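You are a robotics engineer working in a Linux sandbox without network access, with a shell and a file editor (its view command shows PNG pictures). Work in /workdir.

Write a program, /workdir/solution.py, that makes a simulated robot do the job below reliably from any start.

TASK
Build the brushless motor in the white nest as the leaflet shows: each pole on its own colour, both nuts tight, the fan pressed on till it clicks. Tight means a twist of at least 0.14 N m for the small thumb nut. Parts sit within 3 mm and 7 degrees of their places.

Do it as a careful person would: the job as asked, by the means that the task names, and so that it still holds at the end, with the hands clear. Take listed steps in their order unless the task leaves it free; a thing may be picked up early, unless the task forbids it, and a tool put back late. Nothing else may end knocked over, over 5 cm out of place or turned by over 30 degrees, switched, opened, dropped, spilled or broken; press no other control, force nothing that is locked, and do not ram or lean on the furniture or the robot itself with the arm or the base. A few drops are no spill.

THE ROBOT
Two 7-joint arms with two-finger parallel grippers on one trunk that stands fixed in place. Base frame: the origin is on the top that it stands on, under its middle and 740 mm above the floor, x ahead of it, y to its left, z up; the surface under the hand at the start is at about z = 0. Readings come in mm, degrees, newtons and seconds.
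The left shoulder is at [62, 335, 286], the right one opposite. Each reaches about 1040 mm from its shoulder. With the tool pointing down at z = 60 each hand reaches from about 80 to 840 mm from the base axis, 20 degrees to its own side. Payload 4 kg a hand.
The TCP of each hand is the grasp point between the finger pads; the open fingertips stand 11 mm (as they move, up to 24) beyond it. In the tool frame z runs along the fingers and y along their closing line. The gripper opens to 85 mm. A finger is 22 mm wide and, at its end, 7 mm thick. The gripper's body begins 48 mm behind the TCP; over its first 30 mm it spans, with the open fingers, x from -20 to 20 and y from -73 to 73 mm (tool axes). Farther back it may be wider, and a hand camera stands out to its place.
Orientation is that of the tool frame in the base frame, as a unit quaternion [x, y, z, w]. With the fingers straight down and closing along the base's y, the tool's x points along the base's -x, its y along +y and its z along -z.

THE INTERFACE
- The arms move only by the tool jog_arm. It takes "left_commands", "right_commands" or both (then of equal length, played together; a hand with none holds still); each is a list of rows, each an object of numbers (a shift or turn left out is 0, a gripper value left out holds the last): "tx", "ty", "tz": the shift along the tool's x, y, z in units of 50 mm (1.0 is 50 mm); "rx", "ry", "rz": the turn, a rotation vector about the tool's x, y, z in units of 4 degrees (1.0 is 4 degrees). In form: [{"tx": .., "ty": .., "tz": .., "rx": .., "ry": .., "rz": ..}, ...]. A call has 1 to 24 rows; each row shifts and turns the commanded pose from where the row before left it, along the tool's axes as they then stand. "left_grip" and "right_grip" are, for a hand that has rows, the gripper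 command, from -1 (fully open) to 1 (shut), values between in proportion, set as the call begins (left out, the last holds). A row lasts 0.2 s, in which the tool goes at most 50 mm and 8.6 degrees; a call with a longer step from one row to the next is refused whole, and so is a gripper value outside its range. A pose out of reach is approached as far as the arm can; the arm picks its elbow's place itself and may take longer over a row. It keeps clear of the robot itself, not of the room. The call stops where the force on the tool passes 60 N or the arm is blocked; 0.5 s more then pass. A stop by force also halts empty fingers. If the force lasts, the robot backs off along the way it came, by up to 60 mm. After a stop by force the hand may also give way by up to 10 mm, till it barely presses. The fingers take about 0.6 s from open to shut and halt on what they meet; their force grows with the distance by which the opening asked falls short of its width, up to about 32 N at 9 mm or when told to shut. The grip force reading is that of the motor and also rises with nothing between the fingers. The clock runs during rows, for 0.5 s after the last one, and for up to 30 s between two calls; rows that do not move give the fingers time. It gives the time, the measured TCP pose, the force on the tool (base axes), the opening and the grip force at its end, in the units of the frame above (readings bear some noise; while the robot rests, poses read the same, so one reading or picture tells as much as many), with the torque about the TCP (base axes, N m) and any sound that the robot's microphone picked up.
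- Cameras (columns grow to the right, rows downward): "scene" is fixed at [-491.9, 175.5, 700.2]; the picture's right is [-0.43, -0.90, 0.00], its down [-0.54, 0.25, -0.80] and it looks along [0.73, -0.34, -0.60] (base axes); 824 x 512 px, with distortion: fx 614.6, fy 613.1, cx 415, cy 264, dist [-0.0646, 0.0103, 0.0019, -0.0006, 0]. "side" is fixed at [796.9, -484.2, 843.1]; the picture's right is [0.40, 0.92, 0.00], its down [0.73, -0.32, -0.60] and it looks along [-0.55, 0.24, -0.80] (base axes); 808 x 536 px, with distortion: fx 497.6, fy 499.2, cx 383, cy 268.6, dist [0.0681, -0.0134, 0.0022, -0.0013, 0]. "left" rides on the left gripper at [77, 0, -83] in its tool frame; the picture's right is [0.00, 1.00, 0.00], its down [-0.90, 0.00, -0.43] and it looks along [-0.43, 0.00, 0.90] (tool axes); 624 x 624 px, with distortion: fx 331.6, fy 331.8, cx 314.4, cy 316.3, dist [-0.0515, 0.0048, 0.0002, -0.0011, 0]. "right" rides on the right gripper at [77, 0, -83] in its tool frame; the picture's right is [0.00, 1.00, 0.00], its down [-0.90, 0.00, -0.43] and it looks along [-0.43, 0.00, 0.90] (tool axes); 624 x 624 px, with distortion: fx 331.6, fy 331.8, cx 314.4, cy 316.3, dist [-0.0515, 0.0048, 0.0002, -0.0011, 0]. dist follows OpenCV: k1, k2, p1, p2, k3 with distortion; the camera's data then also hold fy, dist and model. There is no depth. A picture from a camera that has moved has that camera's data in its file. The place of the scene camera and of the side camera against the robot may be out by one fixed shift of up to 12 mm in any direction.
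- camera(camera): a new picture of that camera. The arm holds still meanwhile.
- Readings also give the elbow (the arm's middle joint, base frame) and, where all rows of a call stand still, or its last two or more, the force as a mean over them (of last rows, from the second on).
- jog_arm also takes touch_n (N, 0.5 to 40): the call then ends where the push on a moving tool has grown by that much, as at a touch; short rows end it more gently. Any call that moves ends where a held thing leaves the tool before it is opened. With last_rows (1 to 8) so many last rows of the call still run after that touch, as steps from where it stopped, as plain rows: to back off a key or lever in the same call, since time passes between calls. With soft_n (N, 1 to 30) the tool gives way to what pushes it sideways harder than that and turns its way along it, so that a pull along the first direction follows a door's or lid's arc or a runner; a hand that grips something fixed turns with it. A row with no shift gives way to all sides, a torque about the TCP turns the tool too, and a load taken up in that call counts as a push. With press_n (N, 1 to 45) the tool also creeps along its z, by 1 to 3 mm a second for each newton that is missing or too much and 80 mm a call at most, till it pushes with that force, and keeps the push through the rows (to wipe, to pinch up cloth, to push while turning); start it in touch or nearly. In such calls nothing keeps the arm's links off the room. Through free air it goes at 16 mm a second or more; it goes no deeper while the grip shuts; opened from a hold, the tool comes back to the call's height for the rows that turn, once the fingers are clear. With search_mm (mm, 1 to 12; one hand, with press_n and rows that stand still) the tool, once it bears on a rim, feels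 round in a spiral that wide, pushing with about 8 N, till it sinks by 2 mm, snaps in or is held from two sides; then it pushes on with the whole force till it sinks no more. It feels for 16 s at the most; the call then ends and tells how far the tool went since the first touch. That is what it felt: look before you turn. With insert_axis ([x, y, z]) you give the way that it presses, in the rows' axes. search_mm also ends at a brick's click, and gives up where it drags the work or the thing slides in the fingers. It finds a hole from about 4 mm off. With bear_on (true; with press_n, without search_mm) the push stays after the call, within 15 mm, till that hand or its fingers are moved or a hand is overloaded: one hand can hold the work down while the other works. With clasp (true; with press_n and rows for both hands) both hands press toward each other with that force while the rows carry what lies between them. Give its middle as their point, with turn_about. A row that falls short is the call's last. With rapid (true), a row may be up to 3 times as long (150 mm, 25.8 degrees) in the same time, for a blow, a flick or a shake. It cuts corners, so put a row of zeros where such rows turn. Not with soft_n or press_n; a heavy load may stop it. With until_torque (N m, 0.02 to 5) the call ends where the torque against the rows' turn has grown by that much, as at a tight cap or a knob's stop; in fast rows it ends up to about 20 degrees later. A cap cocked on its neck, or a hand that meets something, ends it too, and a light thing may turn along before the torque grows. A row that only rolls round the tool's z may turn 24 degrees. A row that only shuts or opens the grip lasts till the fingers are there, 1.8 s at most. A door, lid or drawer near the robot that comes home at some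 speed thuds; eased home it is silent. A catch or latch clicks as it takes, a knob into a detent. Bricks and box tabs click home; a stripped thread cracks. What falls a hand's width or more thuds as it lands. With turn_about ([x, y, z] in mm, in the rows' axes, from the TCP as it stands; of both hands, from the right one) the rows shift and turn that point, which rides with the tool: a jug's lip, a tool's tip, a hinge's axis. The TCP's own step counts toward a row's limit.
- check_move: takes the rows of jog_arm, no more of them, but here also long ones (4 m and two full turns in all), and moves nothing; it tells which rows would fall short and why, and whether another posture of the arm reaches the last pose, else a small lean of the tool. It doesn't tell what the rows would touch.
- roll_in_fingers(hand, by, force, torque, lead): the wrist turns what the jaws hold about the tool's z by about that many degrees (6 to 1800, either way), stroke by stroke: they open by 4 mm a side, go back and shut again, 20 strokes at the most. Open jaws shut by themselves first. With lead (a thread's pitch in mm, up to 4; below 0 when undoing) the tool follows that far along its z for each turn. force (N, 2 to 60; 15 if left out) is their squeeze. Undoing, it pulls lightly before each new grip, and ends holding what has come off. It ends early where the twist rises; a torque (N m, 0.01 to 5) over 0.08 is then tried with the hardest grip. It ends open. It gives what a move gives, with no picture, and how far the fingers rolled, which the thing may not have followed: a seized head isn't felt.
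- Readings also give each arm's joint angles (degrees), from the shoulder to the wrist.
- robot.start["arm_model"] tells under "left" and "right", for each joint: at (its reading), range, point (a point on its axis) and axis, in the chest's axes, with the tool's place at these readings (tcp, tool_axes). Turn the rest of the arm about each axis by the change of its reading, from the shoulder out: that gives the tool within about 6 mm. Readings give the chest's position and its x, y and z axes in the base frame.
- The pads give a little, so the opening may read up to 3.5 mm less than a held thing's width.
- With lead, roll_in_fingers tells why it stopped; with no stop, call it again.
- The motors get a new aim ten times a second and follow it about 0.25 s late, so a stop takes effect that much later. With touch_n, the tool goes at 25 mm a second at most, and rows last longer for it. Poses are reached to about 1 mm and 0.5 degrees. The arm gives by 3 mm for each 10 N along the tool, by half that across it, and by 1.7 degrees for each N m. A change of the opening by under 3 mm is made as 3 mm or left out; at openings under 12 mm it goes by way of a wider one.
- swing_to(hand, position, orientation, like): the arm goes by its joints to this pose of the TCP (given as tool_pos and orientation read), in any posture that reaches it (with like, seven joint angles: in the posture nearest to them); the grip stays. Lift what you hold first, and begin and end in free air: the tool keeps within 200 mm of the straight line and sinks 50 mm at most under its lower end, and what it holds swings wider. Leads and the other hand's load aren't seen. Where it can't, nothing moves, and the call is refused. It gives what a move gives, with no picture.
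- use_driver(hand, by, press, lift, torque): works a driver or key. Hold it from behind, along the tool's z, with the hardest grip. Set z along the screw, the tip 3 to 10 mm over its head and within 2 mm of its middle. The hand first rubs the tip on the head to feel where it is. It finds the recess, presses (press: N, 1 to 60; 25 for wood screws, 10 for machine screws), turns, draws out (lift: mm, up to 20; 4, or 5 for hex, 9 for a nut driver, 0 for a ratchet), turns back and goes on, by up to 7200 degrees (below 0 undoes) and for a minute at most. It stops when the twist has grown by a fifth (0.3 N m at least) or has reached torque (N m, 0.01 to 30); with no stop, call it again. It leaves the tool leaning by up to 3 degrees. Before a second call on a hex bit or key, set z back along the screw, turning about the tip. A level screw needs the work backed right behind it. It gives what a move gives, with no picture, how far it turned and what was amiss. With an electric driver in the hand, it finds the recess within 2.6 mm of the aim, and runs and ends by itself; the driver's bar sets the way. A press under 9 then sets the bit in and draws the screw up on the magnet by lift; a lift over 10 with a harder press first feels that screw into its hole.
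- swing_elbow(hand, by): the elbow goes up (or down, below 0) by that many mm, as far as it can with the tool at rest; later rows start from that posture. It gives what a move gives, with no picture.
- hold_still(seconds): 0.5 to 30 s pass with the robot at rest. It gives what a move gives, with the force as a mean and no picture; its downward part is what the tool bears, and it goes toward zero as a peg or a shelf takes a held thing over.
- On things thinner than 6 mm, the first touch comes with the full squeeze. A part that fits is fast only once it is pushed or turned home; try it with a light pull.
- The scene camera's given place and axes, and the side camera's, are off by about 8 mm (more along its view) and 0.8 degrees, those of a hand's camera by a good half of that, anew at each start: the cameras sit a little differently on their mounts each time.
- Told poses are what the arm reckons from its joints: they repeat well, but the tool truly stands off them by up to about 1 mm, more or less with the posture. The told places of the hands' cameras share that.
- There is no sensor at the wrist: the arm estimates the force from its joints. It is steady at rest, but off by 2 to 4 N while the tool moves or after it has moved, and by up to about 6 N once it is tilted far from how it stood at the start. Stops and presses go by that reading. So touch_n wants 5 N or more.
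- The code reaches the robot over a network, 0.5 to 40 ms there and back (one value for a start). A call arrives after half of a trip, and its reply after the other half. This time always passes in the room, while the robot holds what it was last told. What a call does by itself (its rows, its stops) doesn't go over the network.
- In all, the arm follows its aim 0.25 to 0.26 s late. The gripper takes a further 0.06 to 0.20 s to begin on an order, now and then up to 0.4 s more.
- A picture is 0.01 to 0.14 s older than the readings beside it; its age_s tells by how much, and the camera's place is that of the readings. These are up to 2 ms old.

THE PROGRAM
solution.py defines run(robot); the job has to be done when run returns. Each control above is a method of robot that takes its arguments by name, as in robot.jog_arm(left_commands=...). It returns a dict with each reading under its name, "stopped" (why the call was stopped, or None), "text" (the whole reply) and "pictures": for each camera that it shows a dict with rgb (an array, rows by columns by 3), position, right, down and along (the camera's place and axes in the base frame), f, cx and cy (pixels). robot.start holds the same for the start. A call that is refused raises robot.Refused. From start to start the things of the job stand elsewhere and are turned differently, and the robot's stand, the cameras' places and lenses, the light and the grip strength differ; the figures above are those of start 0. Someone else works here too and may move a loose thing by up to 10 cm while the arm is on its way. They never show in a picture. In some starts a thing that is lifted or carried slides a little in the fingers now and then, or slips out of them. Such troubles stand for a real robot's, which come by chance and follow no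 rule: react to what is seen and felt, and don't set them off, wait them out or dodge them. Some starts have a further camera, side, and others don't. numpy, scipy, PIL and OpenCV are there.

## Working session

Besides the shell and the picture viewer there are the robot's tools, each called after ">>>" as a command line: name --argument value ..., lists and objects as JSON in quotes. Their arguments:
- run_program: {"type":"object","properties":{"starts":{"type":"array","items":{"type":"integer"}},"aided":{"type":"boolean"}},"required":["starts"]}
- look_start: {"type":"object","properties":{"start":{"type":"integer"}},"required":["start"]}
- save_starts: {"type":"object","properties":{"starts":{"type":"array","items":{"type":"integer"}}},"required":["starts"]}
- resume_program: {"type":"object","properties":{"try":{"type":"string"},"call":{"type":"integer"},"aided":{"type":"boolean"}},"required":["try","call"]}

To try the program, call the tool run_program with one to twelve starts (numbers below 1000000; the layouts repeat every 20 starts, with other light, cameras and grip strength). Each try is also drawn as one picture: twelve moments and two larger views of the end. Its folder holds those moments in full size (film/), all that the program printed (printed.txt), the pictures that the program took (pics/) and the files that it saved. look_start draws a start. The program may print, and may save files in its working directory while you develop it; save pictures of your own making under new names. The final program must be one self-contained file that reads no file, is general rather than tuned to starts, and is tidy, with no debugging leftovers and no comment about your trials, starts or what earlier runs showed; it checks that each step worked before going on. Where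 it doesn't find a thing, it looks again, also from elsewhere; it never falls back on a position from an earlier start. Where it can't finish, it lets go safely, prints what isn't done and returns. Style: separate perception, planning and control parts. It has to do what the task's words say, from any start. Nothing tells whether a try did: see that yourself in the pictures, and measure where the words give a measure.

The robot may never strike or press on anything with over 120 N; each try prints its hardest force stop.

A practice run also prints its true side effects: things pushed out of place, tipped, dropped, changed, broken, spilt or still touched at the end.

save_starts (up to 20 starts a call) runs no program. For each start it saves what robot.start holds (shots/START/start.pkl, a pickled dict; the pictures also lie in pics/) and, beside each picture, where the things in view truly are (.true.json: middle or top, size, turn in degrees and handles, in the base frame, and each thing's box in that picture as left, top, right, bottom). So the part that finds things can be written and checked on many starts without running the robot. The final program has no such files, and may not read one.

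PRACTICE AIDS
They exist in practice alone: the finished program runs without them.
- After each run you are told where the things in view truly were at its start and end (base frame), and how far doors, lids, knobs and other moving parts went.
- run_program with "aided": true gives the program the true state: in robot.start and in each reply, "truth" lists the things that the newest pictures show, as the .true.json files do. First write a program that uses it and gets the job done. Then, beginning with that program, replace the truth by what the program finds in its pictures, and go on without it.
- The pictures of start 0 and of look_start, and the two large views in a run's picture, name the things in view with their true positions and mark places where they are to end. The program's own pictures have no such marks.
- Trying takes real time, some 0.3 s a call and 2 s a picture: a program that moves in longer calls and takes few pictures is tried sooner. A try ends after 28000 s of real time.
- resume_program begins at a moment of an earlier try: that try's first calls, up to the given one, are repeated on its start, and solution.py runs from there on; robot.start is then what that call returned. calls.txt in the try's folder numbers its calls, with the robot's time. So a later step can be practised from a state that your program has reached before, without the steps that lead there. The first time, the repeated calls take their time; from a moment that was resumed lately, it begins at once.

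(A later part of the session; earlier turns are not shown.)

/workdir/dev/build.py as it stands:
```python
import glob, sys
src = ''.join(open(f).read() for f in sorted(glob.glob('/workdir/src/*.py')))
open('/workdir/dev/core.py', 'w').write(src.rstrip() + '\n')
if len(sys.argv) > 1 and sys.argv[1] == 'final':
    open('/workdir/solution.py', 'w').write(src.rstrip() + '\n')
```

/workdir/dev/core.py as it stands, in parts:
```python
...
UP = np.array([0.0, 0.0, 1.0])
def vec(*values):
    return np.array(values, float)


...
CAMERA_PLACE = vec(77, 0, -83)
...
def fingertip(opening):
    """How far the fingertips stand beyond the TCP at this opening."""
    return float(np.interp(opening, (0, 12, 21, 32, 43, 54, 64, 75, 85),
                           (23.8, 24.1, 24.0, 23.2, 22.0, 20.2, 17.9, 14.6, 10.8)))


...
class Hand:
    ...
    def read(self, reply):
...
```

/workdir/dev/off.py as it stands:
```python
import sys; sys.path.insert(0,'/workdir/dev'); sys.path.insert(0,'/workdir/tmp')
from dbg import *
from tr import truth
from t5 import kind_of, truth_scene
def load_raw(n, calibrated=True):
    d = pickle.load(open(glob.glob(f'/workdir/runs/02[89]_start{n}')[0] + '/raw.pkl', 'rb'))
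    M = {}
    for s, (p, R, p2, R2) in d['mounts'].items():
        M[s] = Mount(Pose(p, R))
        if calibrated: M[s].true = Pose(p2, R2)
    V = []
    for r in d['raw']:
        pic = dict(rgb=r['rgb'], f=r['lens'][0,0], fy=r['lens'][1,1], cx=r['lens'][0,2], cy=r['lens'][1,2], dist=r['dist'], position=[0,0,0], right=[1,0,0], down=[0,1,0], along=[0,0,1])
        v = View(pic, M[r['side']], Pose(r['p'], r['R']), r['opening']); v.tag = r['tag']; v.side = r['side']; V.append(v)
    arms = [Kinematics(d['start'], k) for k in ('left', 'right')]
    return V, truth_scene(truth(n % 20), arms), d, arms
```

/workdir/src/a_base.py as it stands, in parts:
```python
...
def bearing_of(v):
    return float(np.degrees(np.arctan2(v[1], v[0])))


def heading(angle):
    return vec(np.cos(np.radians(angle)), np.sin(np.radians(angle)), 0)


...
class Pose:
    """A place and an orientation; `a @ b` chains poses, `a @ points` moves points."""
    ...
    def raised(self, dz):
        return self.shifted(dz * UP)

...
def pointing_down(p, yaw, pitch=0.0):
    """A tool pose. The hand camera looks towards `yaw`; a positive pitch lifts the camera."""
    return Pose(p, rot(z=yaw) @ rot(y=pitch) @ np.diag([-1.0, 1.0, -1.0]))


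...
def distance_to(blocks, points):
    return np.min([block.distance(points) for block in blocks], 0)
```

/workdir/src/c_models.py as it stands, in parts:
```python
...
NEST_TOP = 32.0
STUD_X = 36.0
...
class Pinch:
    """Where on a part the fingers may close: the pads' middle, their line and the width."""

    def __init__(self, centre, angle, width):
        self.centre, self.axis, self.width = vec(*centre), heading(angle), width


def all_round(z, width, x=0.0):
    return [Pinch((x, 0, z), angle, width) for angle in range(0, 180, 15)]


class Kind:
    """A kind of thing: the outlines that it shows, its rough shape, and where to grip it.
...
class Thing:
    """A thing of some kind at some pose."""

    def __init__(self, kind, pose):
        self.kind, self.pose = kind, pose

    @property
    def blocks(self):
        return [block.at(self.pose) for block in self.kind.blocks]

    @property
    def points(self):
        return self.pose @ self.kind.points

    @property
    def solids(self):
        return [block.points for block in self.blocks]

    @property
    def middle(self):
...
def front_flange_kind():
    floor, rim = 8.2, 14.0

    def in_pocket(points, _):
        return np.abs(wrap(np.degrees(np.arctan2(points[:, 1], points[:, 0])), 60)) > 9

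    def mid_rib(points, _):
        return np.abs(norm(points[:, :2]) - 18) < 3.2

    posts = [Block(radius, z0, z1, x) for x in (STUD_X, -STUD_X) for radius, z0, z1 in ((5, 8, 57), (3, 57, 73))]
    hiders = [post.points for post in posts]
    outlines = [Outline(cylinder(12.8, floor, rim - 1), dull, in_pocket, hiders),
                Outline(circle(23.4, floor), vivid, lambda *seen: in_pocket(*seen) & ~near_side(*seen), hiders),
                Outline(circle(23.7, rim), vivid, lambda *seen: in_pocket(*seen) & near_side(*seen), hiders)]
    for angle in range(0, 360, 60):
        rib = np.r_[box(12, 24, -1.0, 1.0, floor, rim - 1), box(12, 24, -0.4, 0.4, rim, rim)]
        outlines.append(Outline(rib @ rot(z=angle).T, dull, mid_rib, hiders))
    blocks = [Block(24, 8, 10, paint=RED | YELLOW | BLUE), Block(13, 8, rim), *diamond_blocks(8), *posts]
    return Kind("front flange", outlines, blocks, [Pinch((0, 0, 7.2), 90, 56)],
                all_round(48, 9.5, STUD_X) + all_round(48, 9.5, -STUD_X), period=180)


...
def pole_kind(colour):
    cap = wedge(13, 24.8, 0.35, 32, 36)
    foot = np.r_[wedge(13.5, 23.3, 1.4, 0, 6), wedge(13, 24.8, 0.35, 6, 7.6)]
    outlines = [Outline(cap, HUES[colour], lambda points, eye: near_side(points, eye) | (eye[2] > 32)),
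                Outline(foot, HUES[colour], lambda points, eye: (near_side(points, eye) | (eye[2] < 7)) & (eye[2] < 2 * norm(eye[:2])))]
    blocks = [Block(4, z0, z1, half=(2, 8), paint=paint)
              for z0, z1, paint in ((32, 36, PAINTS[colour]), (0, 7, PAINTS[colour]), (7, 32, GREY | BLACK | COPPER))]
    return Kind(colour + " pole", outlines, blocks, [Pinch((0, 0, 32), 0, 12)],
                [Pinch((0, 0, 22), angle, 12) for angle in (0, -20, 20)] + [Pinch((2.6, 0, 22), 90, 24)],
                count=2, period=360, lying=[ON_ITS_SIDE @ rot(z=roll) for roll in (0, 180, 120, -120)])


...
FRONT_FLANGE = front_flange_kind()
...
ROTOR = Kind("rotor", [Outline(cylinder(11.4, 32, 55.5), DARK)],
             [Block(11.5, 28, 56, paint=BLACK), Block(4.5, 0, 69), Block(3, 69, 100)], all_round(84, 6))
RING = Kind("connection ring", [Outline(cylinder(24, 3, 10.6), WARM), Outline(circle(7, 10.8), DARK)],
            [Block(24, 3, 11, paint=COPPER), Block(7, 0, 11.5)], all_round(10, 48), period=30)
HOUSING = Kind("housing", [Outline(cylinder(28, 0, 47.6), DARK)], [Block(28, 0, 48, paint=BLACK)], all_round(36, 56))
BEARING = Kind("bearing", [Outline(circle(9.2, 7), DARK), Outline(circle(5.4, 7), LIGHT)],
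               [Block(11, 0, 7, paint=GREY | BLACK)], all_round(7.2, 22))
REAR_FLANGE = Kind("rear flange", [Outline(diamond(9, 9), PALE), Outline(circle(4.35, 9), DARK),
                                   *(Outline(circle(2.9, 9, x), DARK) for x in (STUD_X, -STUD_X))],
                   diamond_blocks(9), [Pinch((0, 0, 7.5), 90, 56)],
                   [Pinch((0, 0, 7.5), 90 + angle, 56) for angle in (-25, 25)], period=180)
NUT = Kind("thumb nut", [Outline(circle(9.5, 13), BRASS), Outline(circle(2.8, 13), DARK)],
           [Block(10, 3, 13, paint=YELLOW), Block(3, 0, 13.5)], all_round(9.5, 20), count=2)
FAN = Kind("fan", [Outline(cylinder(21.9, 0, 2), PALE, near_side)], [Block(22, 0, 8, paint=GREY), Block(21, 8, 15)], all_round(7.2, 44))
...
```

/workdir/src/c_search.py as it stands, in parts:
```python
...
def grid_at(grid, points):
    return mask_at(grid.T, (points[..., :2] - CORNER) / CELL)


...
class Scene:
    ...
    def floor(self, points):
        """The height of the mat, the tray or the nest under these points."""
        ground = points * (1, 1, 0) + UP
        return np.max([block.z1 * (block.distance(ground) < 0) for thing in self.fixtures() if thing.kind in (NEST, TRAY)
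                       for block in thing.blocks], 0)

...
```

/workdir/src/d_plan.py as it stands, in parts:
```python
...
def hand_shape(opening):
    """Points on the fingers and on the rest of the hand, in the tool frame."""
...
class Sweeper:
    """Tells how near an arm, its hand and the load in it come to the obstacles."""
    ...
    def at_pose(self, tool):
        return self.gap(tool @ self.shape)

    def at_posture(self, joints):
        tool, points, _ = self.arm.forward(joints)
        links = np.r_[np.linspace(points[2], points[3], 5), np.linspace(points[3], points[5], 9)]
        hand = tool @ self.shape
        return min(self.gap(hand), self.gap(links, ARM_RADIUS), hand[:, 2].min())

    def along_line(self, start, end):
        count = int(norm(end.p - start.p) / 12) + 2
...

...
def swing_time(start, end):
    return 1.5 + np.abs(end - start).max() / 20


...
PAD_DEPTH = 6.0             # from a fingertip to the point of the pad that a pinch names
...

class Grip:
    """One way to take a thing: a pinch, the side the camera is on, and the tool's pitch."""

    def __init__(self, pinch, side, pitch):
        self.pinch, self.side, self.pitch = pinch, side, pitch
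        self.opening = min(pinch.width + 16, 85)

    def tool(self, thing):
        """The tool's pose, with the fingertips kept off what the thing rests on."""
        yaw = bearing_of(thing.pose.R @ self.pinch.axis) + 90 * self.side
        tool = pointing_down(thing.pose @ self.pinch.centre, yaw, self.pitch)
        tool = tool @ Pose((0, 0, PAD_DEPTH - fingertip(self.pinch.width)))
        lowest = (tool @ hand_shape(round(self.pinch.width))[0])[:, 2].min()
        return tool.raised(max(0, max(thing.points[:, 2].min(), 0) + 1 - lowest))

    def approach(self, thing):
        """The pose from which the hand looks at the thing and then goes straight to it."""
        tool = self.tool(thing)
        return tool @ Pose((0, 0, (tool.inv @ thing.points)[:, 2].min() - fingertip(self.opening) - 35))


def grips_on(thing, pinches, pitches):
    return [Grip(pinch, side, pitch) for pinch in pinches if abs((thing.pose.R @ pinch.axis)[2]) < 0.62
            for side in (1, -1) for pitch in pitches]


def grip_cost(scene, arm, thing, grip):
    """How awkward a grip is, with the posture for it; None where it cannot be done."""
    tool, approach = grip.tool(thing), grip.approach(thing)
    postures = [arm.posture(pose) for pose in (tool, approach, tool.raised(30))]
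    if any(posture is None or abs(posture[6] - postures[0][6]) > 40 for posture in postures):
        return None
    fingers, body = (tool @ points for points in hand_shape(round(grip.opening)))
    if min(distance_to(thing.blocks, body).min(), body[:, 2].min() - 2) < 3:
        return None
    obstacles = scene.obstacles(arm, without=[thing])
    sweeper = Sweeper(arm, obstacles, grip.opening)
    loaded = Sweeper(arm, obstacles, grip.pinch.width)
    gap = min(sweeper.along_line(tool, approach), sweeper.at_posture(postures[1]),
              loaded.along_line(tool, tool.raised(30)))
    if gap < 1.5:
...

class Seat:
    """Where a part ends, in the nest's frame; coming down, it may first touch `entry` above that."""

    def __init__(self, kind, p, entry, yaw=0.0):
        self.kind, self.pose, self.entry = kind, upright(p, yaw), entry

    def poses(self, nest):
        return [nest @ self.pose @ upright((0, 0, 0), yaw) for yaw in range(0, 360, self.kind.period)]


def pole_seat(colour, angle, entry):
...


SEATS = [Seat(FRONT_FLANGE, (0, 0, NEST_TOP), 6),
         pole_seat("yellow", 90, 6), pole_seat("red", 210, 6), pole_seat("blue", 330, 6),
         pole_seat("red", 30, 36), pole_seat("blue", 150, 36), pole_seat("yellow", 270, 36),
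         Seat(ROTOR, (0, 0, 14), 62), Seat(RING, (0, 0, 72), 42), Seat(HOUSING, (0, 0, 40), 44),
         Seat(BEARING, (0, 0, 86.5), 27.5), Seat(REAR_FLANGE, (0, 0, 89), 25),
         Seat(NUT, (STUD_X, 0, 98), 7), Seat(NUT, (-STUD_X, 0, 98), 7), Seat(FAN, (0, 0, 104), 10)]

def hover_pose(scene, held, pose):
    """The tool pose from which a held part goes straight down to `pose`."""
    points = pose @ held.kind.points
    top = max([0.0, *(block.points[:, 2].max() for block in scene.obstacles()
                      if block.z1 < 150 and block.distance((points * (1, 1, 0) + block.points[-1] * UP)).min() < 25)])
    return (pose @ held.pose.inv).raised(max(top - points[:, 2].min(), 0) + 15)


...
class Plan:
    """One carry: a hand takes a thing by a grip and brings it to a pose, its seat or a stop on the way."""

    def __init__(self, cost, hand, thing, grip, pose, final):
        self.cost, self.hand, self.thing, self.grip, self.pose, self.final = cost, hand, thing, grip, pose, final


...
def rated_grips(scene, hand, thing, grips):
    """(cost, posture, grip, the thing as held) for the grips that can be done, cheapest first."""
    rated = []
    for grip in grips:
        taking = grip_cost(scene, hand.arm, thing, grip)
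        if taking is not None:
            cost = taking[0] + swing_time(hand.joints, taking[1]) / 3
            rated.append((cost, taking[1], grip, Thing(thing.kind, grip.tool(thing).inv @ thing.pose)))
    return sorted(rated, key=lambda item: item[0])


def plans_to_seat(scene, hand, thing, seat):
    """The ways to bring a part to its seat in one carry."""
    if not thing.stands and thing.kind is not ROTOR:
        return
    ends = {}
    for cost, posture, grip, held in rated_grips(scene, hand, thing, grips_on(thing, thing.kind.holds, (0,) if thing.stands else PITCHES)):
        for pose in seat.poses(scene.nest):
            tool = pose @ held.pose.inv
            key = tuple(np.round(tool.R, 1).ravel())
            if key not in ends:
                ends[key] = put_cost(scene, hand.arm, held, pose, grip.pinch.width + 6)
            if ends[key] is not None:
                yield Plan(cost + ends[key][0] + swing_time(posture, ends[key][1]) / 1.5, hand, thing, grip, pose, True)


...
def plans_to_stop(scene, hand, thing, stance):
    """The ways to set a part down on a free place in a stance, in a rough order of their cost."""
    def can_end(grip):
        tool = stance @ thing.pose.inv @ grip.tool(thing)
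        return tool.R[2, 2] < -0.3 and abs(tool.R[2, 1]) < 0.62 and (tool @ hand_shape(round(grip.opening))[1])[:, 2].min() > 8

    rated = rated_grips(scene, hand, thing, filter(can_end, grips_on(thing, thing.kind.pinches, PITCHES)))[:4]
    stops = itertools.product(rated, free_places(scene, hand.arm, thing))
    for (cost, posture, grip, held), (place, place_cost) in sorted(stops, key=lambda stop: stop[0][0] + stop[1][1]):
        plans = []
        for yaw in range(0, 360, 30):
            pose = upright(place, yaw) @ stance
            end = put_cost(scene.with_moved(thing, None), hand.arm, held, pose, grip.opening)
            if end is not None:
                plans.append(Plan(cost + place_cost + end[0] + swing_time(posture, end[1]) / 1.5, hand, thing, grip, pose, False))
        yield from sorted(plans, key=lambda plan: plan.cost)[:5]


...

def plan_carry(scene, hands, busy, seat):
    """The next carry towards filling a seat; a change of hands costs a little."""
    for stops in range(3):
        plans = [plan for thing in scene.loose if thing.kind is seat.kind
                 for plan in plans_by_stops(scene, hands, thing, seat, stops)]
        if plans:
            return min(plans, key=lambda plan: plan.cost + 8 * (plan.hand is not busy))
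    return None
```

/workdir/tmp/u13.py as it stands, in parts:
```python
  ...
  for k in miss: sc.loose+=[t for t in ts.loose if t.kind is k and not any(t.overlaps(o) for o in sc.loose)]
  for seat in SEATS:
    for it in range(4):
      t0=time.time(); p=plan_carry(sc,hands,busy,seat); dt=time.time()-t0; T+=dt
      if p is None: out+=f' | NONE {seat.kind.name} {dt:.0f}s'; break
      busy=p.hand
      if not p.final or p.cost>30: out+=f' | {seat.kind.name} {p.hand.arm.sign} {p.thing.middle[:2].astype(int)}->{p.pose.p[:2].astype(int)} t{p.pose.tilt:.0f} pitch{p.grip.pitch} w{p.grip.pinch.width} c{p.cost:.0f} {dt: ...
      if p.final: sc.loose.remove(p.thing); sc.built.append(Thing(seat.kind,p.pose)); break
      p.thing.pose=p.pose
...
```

```bash
cd /workdir && python3 - <<'E'
p='src/c_models.py'; s=open(p).read()
s=s.replace('''    def __init__(self, centre, angle, width):
        self.centre, self.axis, self.width = vec(*centre), heading(angle), width


def all_round(z, width, x=0.0):
    return [Pinch((x, 0, z), angle, width) for angle in range(0, 180, 15)]
''','''    def __init__(self, centre, axis, width):
        self.centre, self.axis, self.width = vec(*centre), axis, width


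def all_round(z, width, x=0.0):
    return [Pinch((x, 0, z), heading(angle), width) for angle in range(0, 180, 15)]
''')
s=s.replace("Pinch((0, 0, 7.2), 90, 56)","Pinch((0, 0, 7.2), heading(90), 56)").replace("Pinch((0, 0, 7.5), 90, 56)","Pinch((0, 0, 7.5), heading(90), 56)").replace("Pinch((0, 0, 7.5), 90 + angle, 56)","Pinch((0, 0, 7.5), heading(90 + angle), 56)")
s=s.replace('''    return Kind(colour + " pole", outlines, blocks, [Pinch((0, 0, 32), 0, 12)],
                [Pinch((0, 0, 22), angle, 12) for angle in (0, -20, 20)] + [Pinch((2.6, 0, 22), 90, 24)],
                count=2,''','''    others = [Pinch((0, 0, 22), heading(0), 12), *(Pinch((2.6, 0, z), heading(90), 24) for z in (22, 15)),
              *(Pinch((x, 0, 18), UP, 36) for x in (2.5, -2.5))]
    return Kind(colour + " pole", outlines, blocks, [Pinch((0, 0, 32), heading(0), 12)], others,
                count=2,''')
open(p,'w').write(s)

p='src/d_plan.py'; s=open(p).read()
i=s.index('class Grip:'); j=s.index('class Seat:')
s=s[:i]+'''class Grip:
    """One way to take a thing: a pinch, the side the camera is on, and the tool's pitch.

    The fingers open by `spare` more than the pinch and keep `lift` above the thing's floor.
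    """

    def __init__(self, pinch, side, pitch, spare=16.0, lift=1.0):
        self.pinch, self.side, self.pitch, self.lift = pinch, side, pitch, lift
        self.opening = min(pinch.width + spare, 85)

    def tool(self, thing):
        yaw = bearing_of(thing.pose.R @ self.pinch.axis) + 90 * self.side
        tool = pointing_down(thing.pose @ self.pinch.centre, yaw, self.pitch)
        tool = tool @ Pose((0, 0, PAD_DEPTH - fingertip(self.pinch.width)))
        lowest = (tool @ hand_shape(round(self.pinch.width))[0])[:, 2].min()
        return tool.raised(max(0, thing.bottom + self.lift - lowest))

    def approach(self, thing):
        """The pose from which the hand looks at the thing and then goes straight to it."""
        tool = self.tool(thing)
        return tool @ Pose((0, 0, (tool.inv @ thing.points)[:, 2].min() - fingertip(self.opening) - 35))

    def tighter(self, thing):
        """The same grip for a cramped place."""
        yield Grip(self.pinch, self.side, self.pitch, 7)
        if 8 < (thing.pose @ self.pinch.centre)[2] - thing.bottom < 11.6:
            yield Grip(self.pinch, self.side, self.pitch, 7, 5.6)


def grips_on(thing, pinches, pitches):
    """The grips whose fingers close about level, but not those that pinch a lying thing's underside."""
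    return [Grip(pinch, side, pitch) for pinch in pinches for side in (1, -1) for pitch in pitches
            if abs((thing.pose.R @ pinch.axis)[2]) < 0.62]


def rate_grip(scene, arm, thing, grip):
    """(how awkward it is, the posture for it, the grip as the place allows it); or None."""
    tool, approach = grip.tool(thing), grip.approach(thing)
    postures = list(itertools.takewhile(lambda posture: posture is not None,
                                        map(arm.posture, (tool, approach, tool.raised(30)))))
    if len(postures) < 3 or np.ptp(postures, axis=0)[6] > 40:
        return None
    obstacles = scene.obstacles(arm, without=[thing])
    for penalty, grip in enumerate((grip, *grip.tighter(thing))):
        tool = grip.tool(thing)
        fingers, body = (tool @ points for points in hand_shape(round(grip.opening)))
        sweeper = Sweeper(arm, obstacles, grip.opening)
        if min(distance_to(thing.blocks, body).min(), body[:, 2].min() - 2) < 3 or sweeper.at_pose(tool) < 1.5:
            continue
        gap = min(sweeper.along_line(tool, approach), sweeper.at_posture(postures[1]),
                  Sweeper(arm, obstacles, grip.pinch.width).along_line(tool, tool.raised(30)))
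        if gap >= 1.5:
            sight = sweeper.gap(np.linspace(approach @ CAMERA_PLACE, thing.middle, 25)[:-3])
            unknown = np.mean((fingers[:, 2] < 10) & ~grid_at(scene.bare, fingers))
            return (sum(map(arm.strain, postures[:2])) + abs(grip.pitch) / 5 + 2 * max(0, 10 - gap) + 6 * penalty
                    + 0.7 * max(0, 12 - sight) + 40 * unknown), postures[1], grip
    return None


'''+s[j:]
s=s.replace('''    """The grips whose fingers close about level, but not those that pinch a lying thing's underside."""\n''','''    """The grips whose fingers close about level."""\n''')
s=s.replace('''    for grip in grips:
        taking = grip_cost(scene, hand.arm, thing, grip)
        if taking is not None:
            cost = taking[0] + swing_time(hand.joints, taking[1]) / 3
            rated.append((cost, taking[1], grip, Thing(thing.kind, grip.tool(thing).inv @ thing.pose)))
''','''    for cost, posture, grip in filter(None, (rate_grip(scene, hand.arm, thing, grip) for grip in grips)):
        held = Thing(thing.kind, grip.tool(thing).inv @ thing.pose)
        rated.append((cost + swing_time(hand.joints, posture) / 3, posture, grip, held))
''')
i=s.index('SEATS = ['); j=s.index('def hover_pose')
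s=s[:i]+'''# The leaflet's steps; the seats within one step may be filled in any order.
STEPS = [[Seat(FRONT_FLANGE, (0, 0, NEST_TOP), 6)],
         [pole_seat("yellow", 90, 6), pole_seat("red", 210, 6), pole_seat("blue", 330, 6)],
         [pole_seat("red", 30, 36), pole_seat("blue", 150, 36), pole_seat("yellow", 270, 36)],
         [Seat(ROTOR, (0, 0, 14), 62)], [Seat(RING, (0, 0, 72), 42)], [Seat(HOUSING, (0, 0, 40), 44)],
         [Seat(BEARING, (0, 0, 86.5), 27.5)], [Seat(REAR_FLANGE, (0, 0, 89), 25)],
         [Seat(NUT, (STUD_X, 0, 98), 7), Seat(NUT, (-STUD_X, 0, 98), 7)], [Seat(FAN, (0, 0, 104), 10)]]


'''+s[j:]
s=s.replace('''    """One carry: a hand takes a thing by a grip and brings it to a pose, its seat or a stop on the way."""

    def __init__(self, cost, hand, thing, grip, pose, final):
        self.cost, self.hand, self.thing, self.grip, self.pose, self.final = cost, hand, thing, grip, pose, final
''','''    """One carry: a hand takes a thing by a grip and brings it to a pose, in its seat or at a stop on the way."""

    def __init__(self, cost, hand, thing, grip, pose, seat=None):
        self.cost, self.hand, self.thing, self.grip, self.pose, self.seat = cost, hand, thing, grip, pose, seat
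''').replace("grip, pose, True)","grip, pose, seat)").replace("grip, pose, False)","grip, pose)")
s=s.replace('''def plan_carry(scene, hands, busy, seat):
    """The next carry towards filling a seat; a change of hands costs a little."""
    for stops in range(3):
        plans = [plan for thing in scene.loose if thing.kind is seat.kind
''','''def plan_carry(scene, hands, busy, seats):
    """The next carry towards filling one of these seats; a change of hands costs a little."""
    for stops in range(3):
        plans = [plan for seat in seats for thing in scene.loose if thing.kind is seat.kind
''')
open(p,'w').write(s)
p='src/c_models.py'; s=open(p).read()
s=s.replace('''    @property
    def stands(self):''','''    @property
    def bottom(self):
        return self.points[:, 2].min()

    @property
    def stands(self):''')
open(p,'w').write(s)
p='src/c_search.py'; s=open(p).read()
s=s.replace("thing.points[:, 2].min()","thing.bottom")
open(p,'w').write(s)
p='tmp/u13.py'; s=open(p).read()
s=s.replace('''  for seat in SEATS:
    for it in range(4):
      t0=time.time(); p=plan_carry(sc,hands,busy,seat); dt=time.time()-t0; T+=dt
      if p is None: out+=f' | NONE {seat.kind.name} {dt:.0f}s'; break
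      busy=p.hand
''','''  for step in STEPS:
    step=list(step)
    while step:
      t0=time.time(); p=plan_carry(sc,hands,busy,step); dt=time.time()-t0; T+=dt
      if p is None: out+=f' | NONE {step[0].kind.name} {dt:.0f}s'; break
      busy=p.hand; seat=p.thing; p.final=p.seat
''').replace("p.pose)); break","p.pose)); step.remove(p.seat)").replace("w{p.grip.pinch.width}","w{p.grip.pinch.width}/{p.grip.opening:.0f}")
open(p,'w').write(s)
E
python3 dev/build.py;(python3 tmp/u13.py 62 63 64 65 67 68 69 71 > tmp/o1.txt 2>&1 &  python3 tmp/u13.py 72 73 74 75 76 77 78 > tmp/o2.txt 2>&1; wait); cat tmp/o1.txt tmp/o2.txt
```

```text
62  | red pole 1 [ 142 -344]->[  70 -160] t0 pitch-10 w24/40 c40 1s [28s]
63  | red pole 1 [ 256 -159]->[170 -80] t0 pitch-30 w24/40 c38 1s | thumb nut 1 [ 149 -315]->[ 150 -180] t0 pitch-10 w20/36 c21 6s [34s]
64  | red pole 1 [ 244 -134]->[ 130 -160] t0 pitch-20 w24/40 c21 1s [54s]
65  | front flange 1 [196 489]->[450 460] t0 pitch-10 w9.5/26 c42 5s | red pole -1 [43 73]->[-10 160] t0 pitch-10 w24/40 c15 3s [37s]
67  | front flange 1 [270 153]->[470 420] t0 pitch0 w9.5/26 c28 26s | red pole -1 [ 265 -378]->[ 370 -400] t0 pitch-20 w24/40 c21 1s [55s]
68  | yellow pole 1 [ 115 -232]->[  50 -160] t0 pitch-20 w24/40 c24 3s [45s]
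69 ['thumb nut'] | front flange 1 [315 349]->[470 440] t0 pitch0 w9.5/26 c28 10s [40s]
71 ['housing'] | red pole -1 [257 -32]->[127 136] t90 pitch0 w24/40 c34 13s | red pole -1 [110 140]->[110 140] t0 pitch-20 w24/40 c18 1s | housing -1 [171 333]->[ 90 140] t0 pitch-10 w56/72 c17 14s [56s]
72  | yellow pole 1 [  66 -226]->[ 150 -120] t0 pitch-10 w12/28 c14 10s | blue pole 1 [ 345 -122]->[ 150 -120] t0 pitch0 w24/40 c20 8s [59s]
73  | red pole 1 [296 -52]->[ 350 -100] t0 pitch-20 w24/40 c27 4s | red pole 1 [  24 -259]->[  10 -160] t0 pitch-20 w12/28 c20 2s | fan -1 [-25 272]->[-50 160] t0 pitch-10 w44/60 c17 13s [45s]
74  | yellow pole 1 [ 246 -110]->[ 130 -140] t0 pitch-30 w24/40 c31 1s [55s]
75  | front flange 1 [95 55]->[250   0] t0 pitch0 w56/72 c32 0s | fan 1 [281 419]->[350 260] t0 pitch-20 w44/60 c19 16s [47s]
76  | red pole 1 [ 116 -230]->[ 190 -160] t0 pitch-10 w24/40 c18 5s | blue pole 1 [  22 -218]->[ 210 -140] t0 pitch30 w12/28 c23 4s | NONE red pole 3s | rear flange 1 [-129 -242]->[ 210 -140] t0 pitch-10 w56/72 c30 3s [45s]
77  | yellow pole -1 [285  16]->[ 83 103] t90 pitch-30 w36/43 c66 14s | yellow pole -1 [ 90 120]->[ 30 160] t0 pitch-20 w24/40 c26 1s [40s]
78  | yellow pole 1 [235 -78]->[270 100] t0 pitch0 w24/40 c23 17s | red pole 1 [ 266 -119]->[270 100] t0 pitch0 w24/40 c21 13s | blue pole 1 [364 -62]->[270 100] t0 pitch-30 w12/28 c36 7s | bearing 1 [ 278 -385]->[ 110 -140] t0 pitch10 w22/38 c18 9s | rear flange 1 [ 167 -246]->[  70 -140] t0 pitch0 w56/72 c18 4s [84s]
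```

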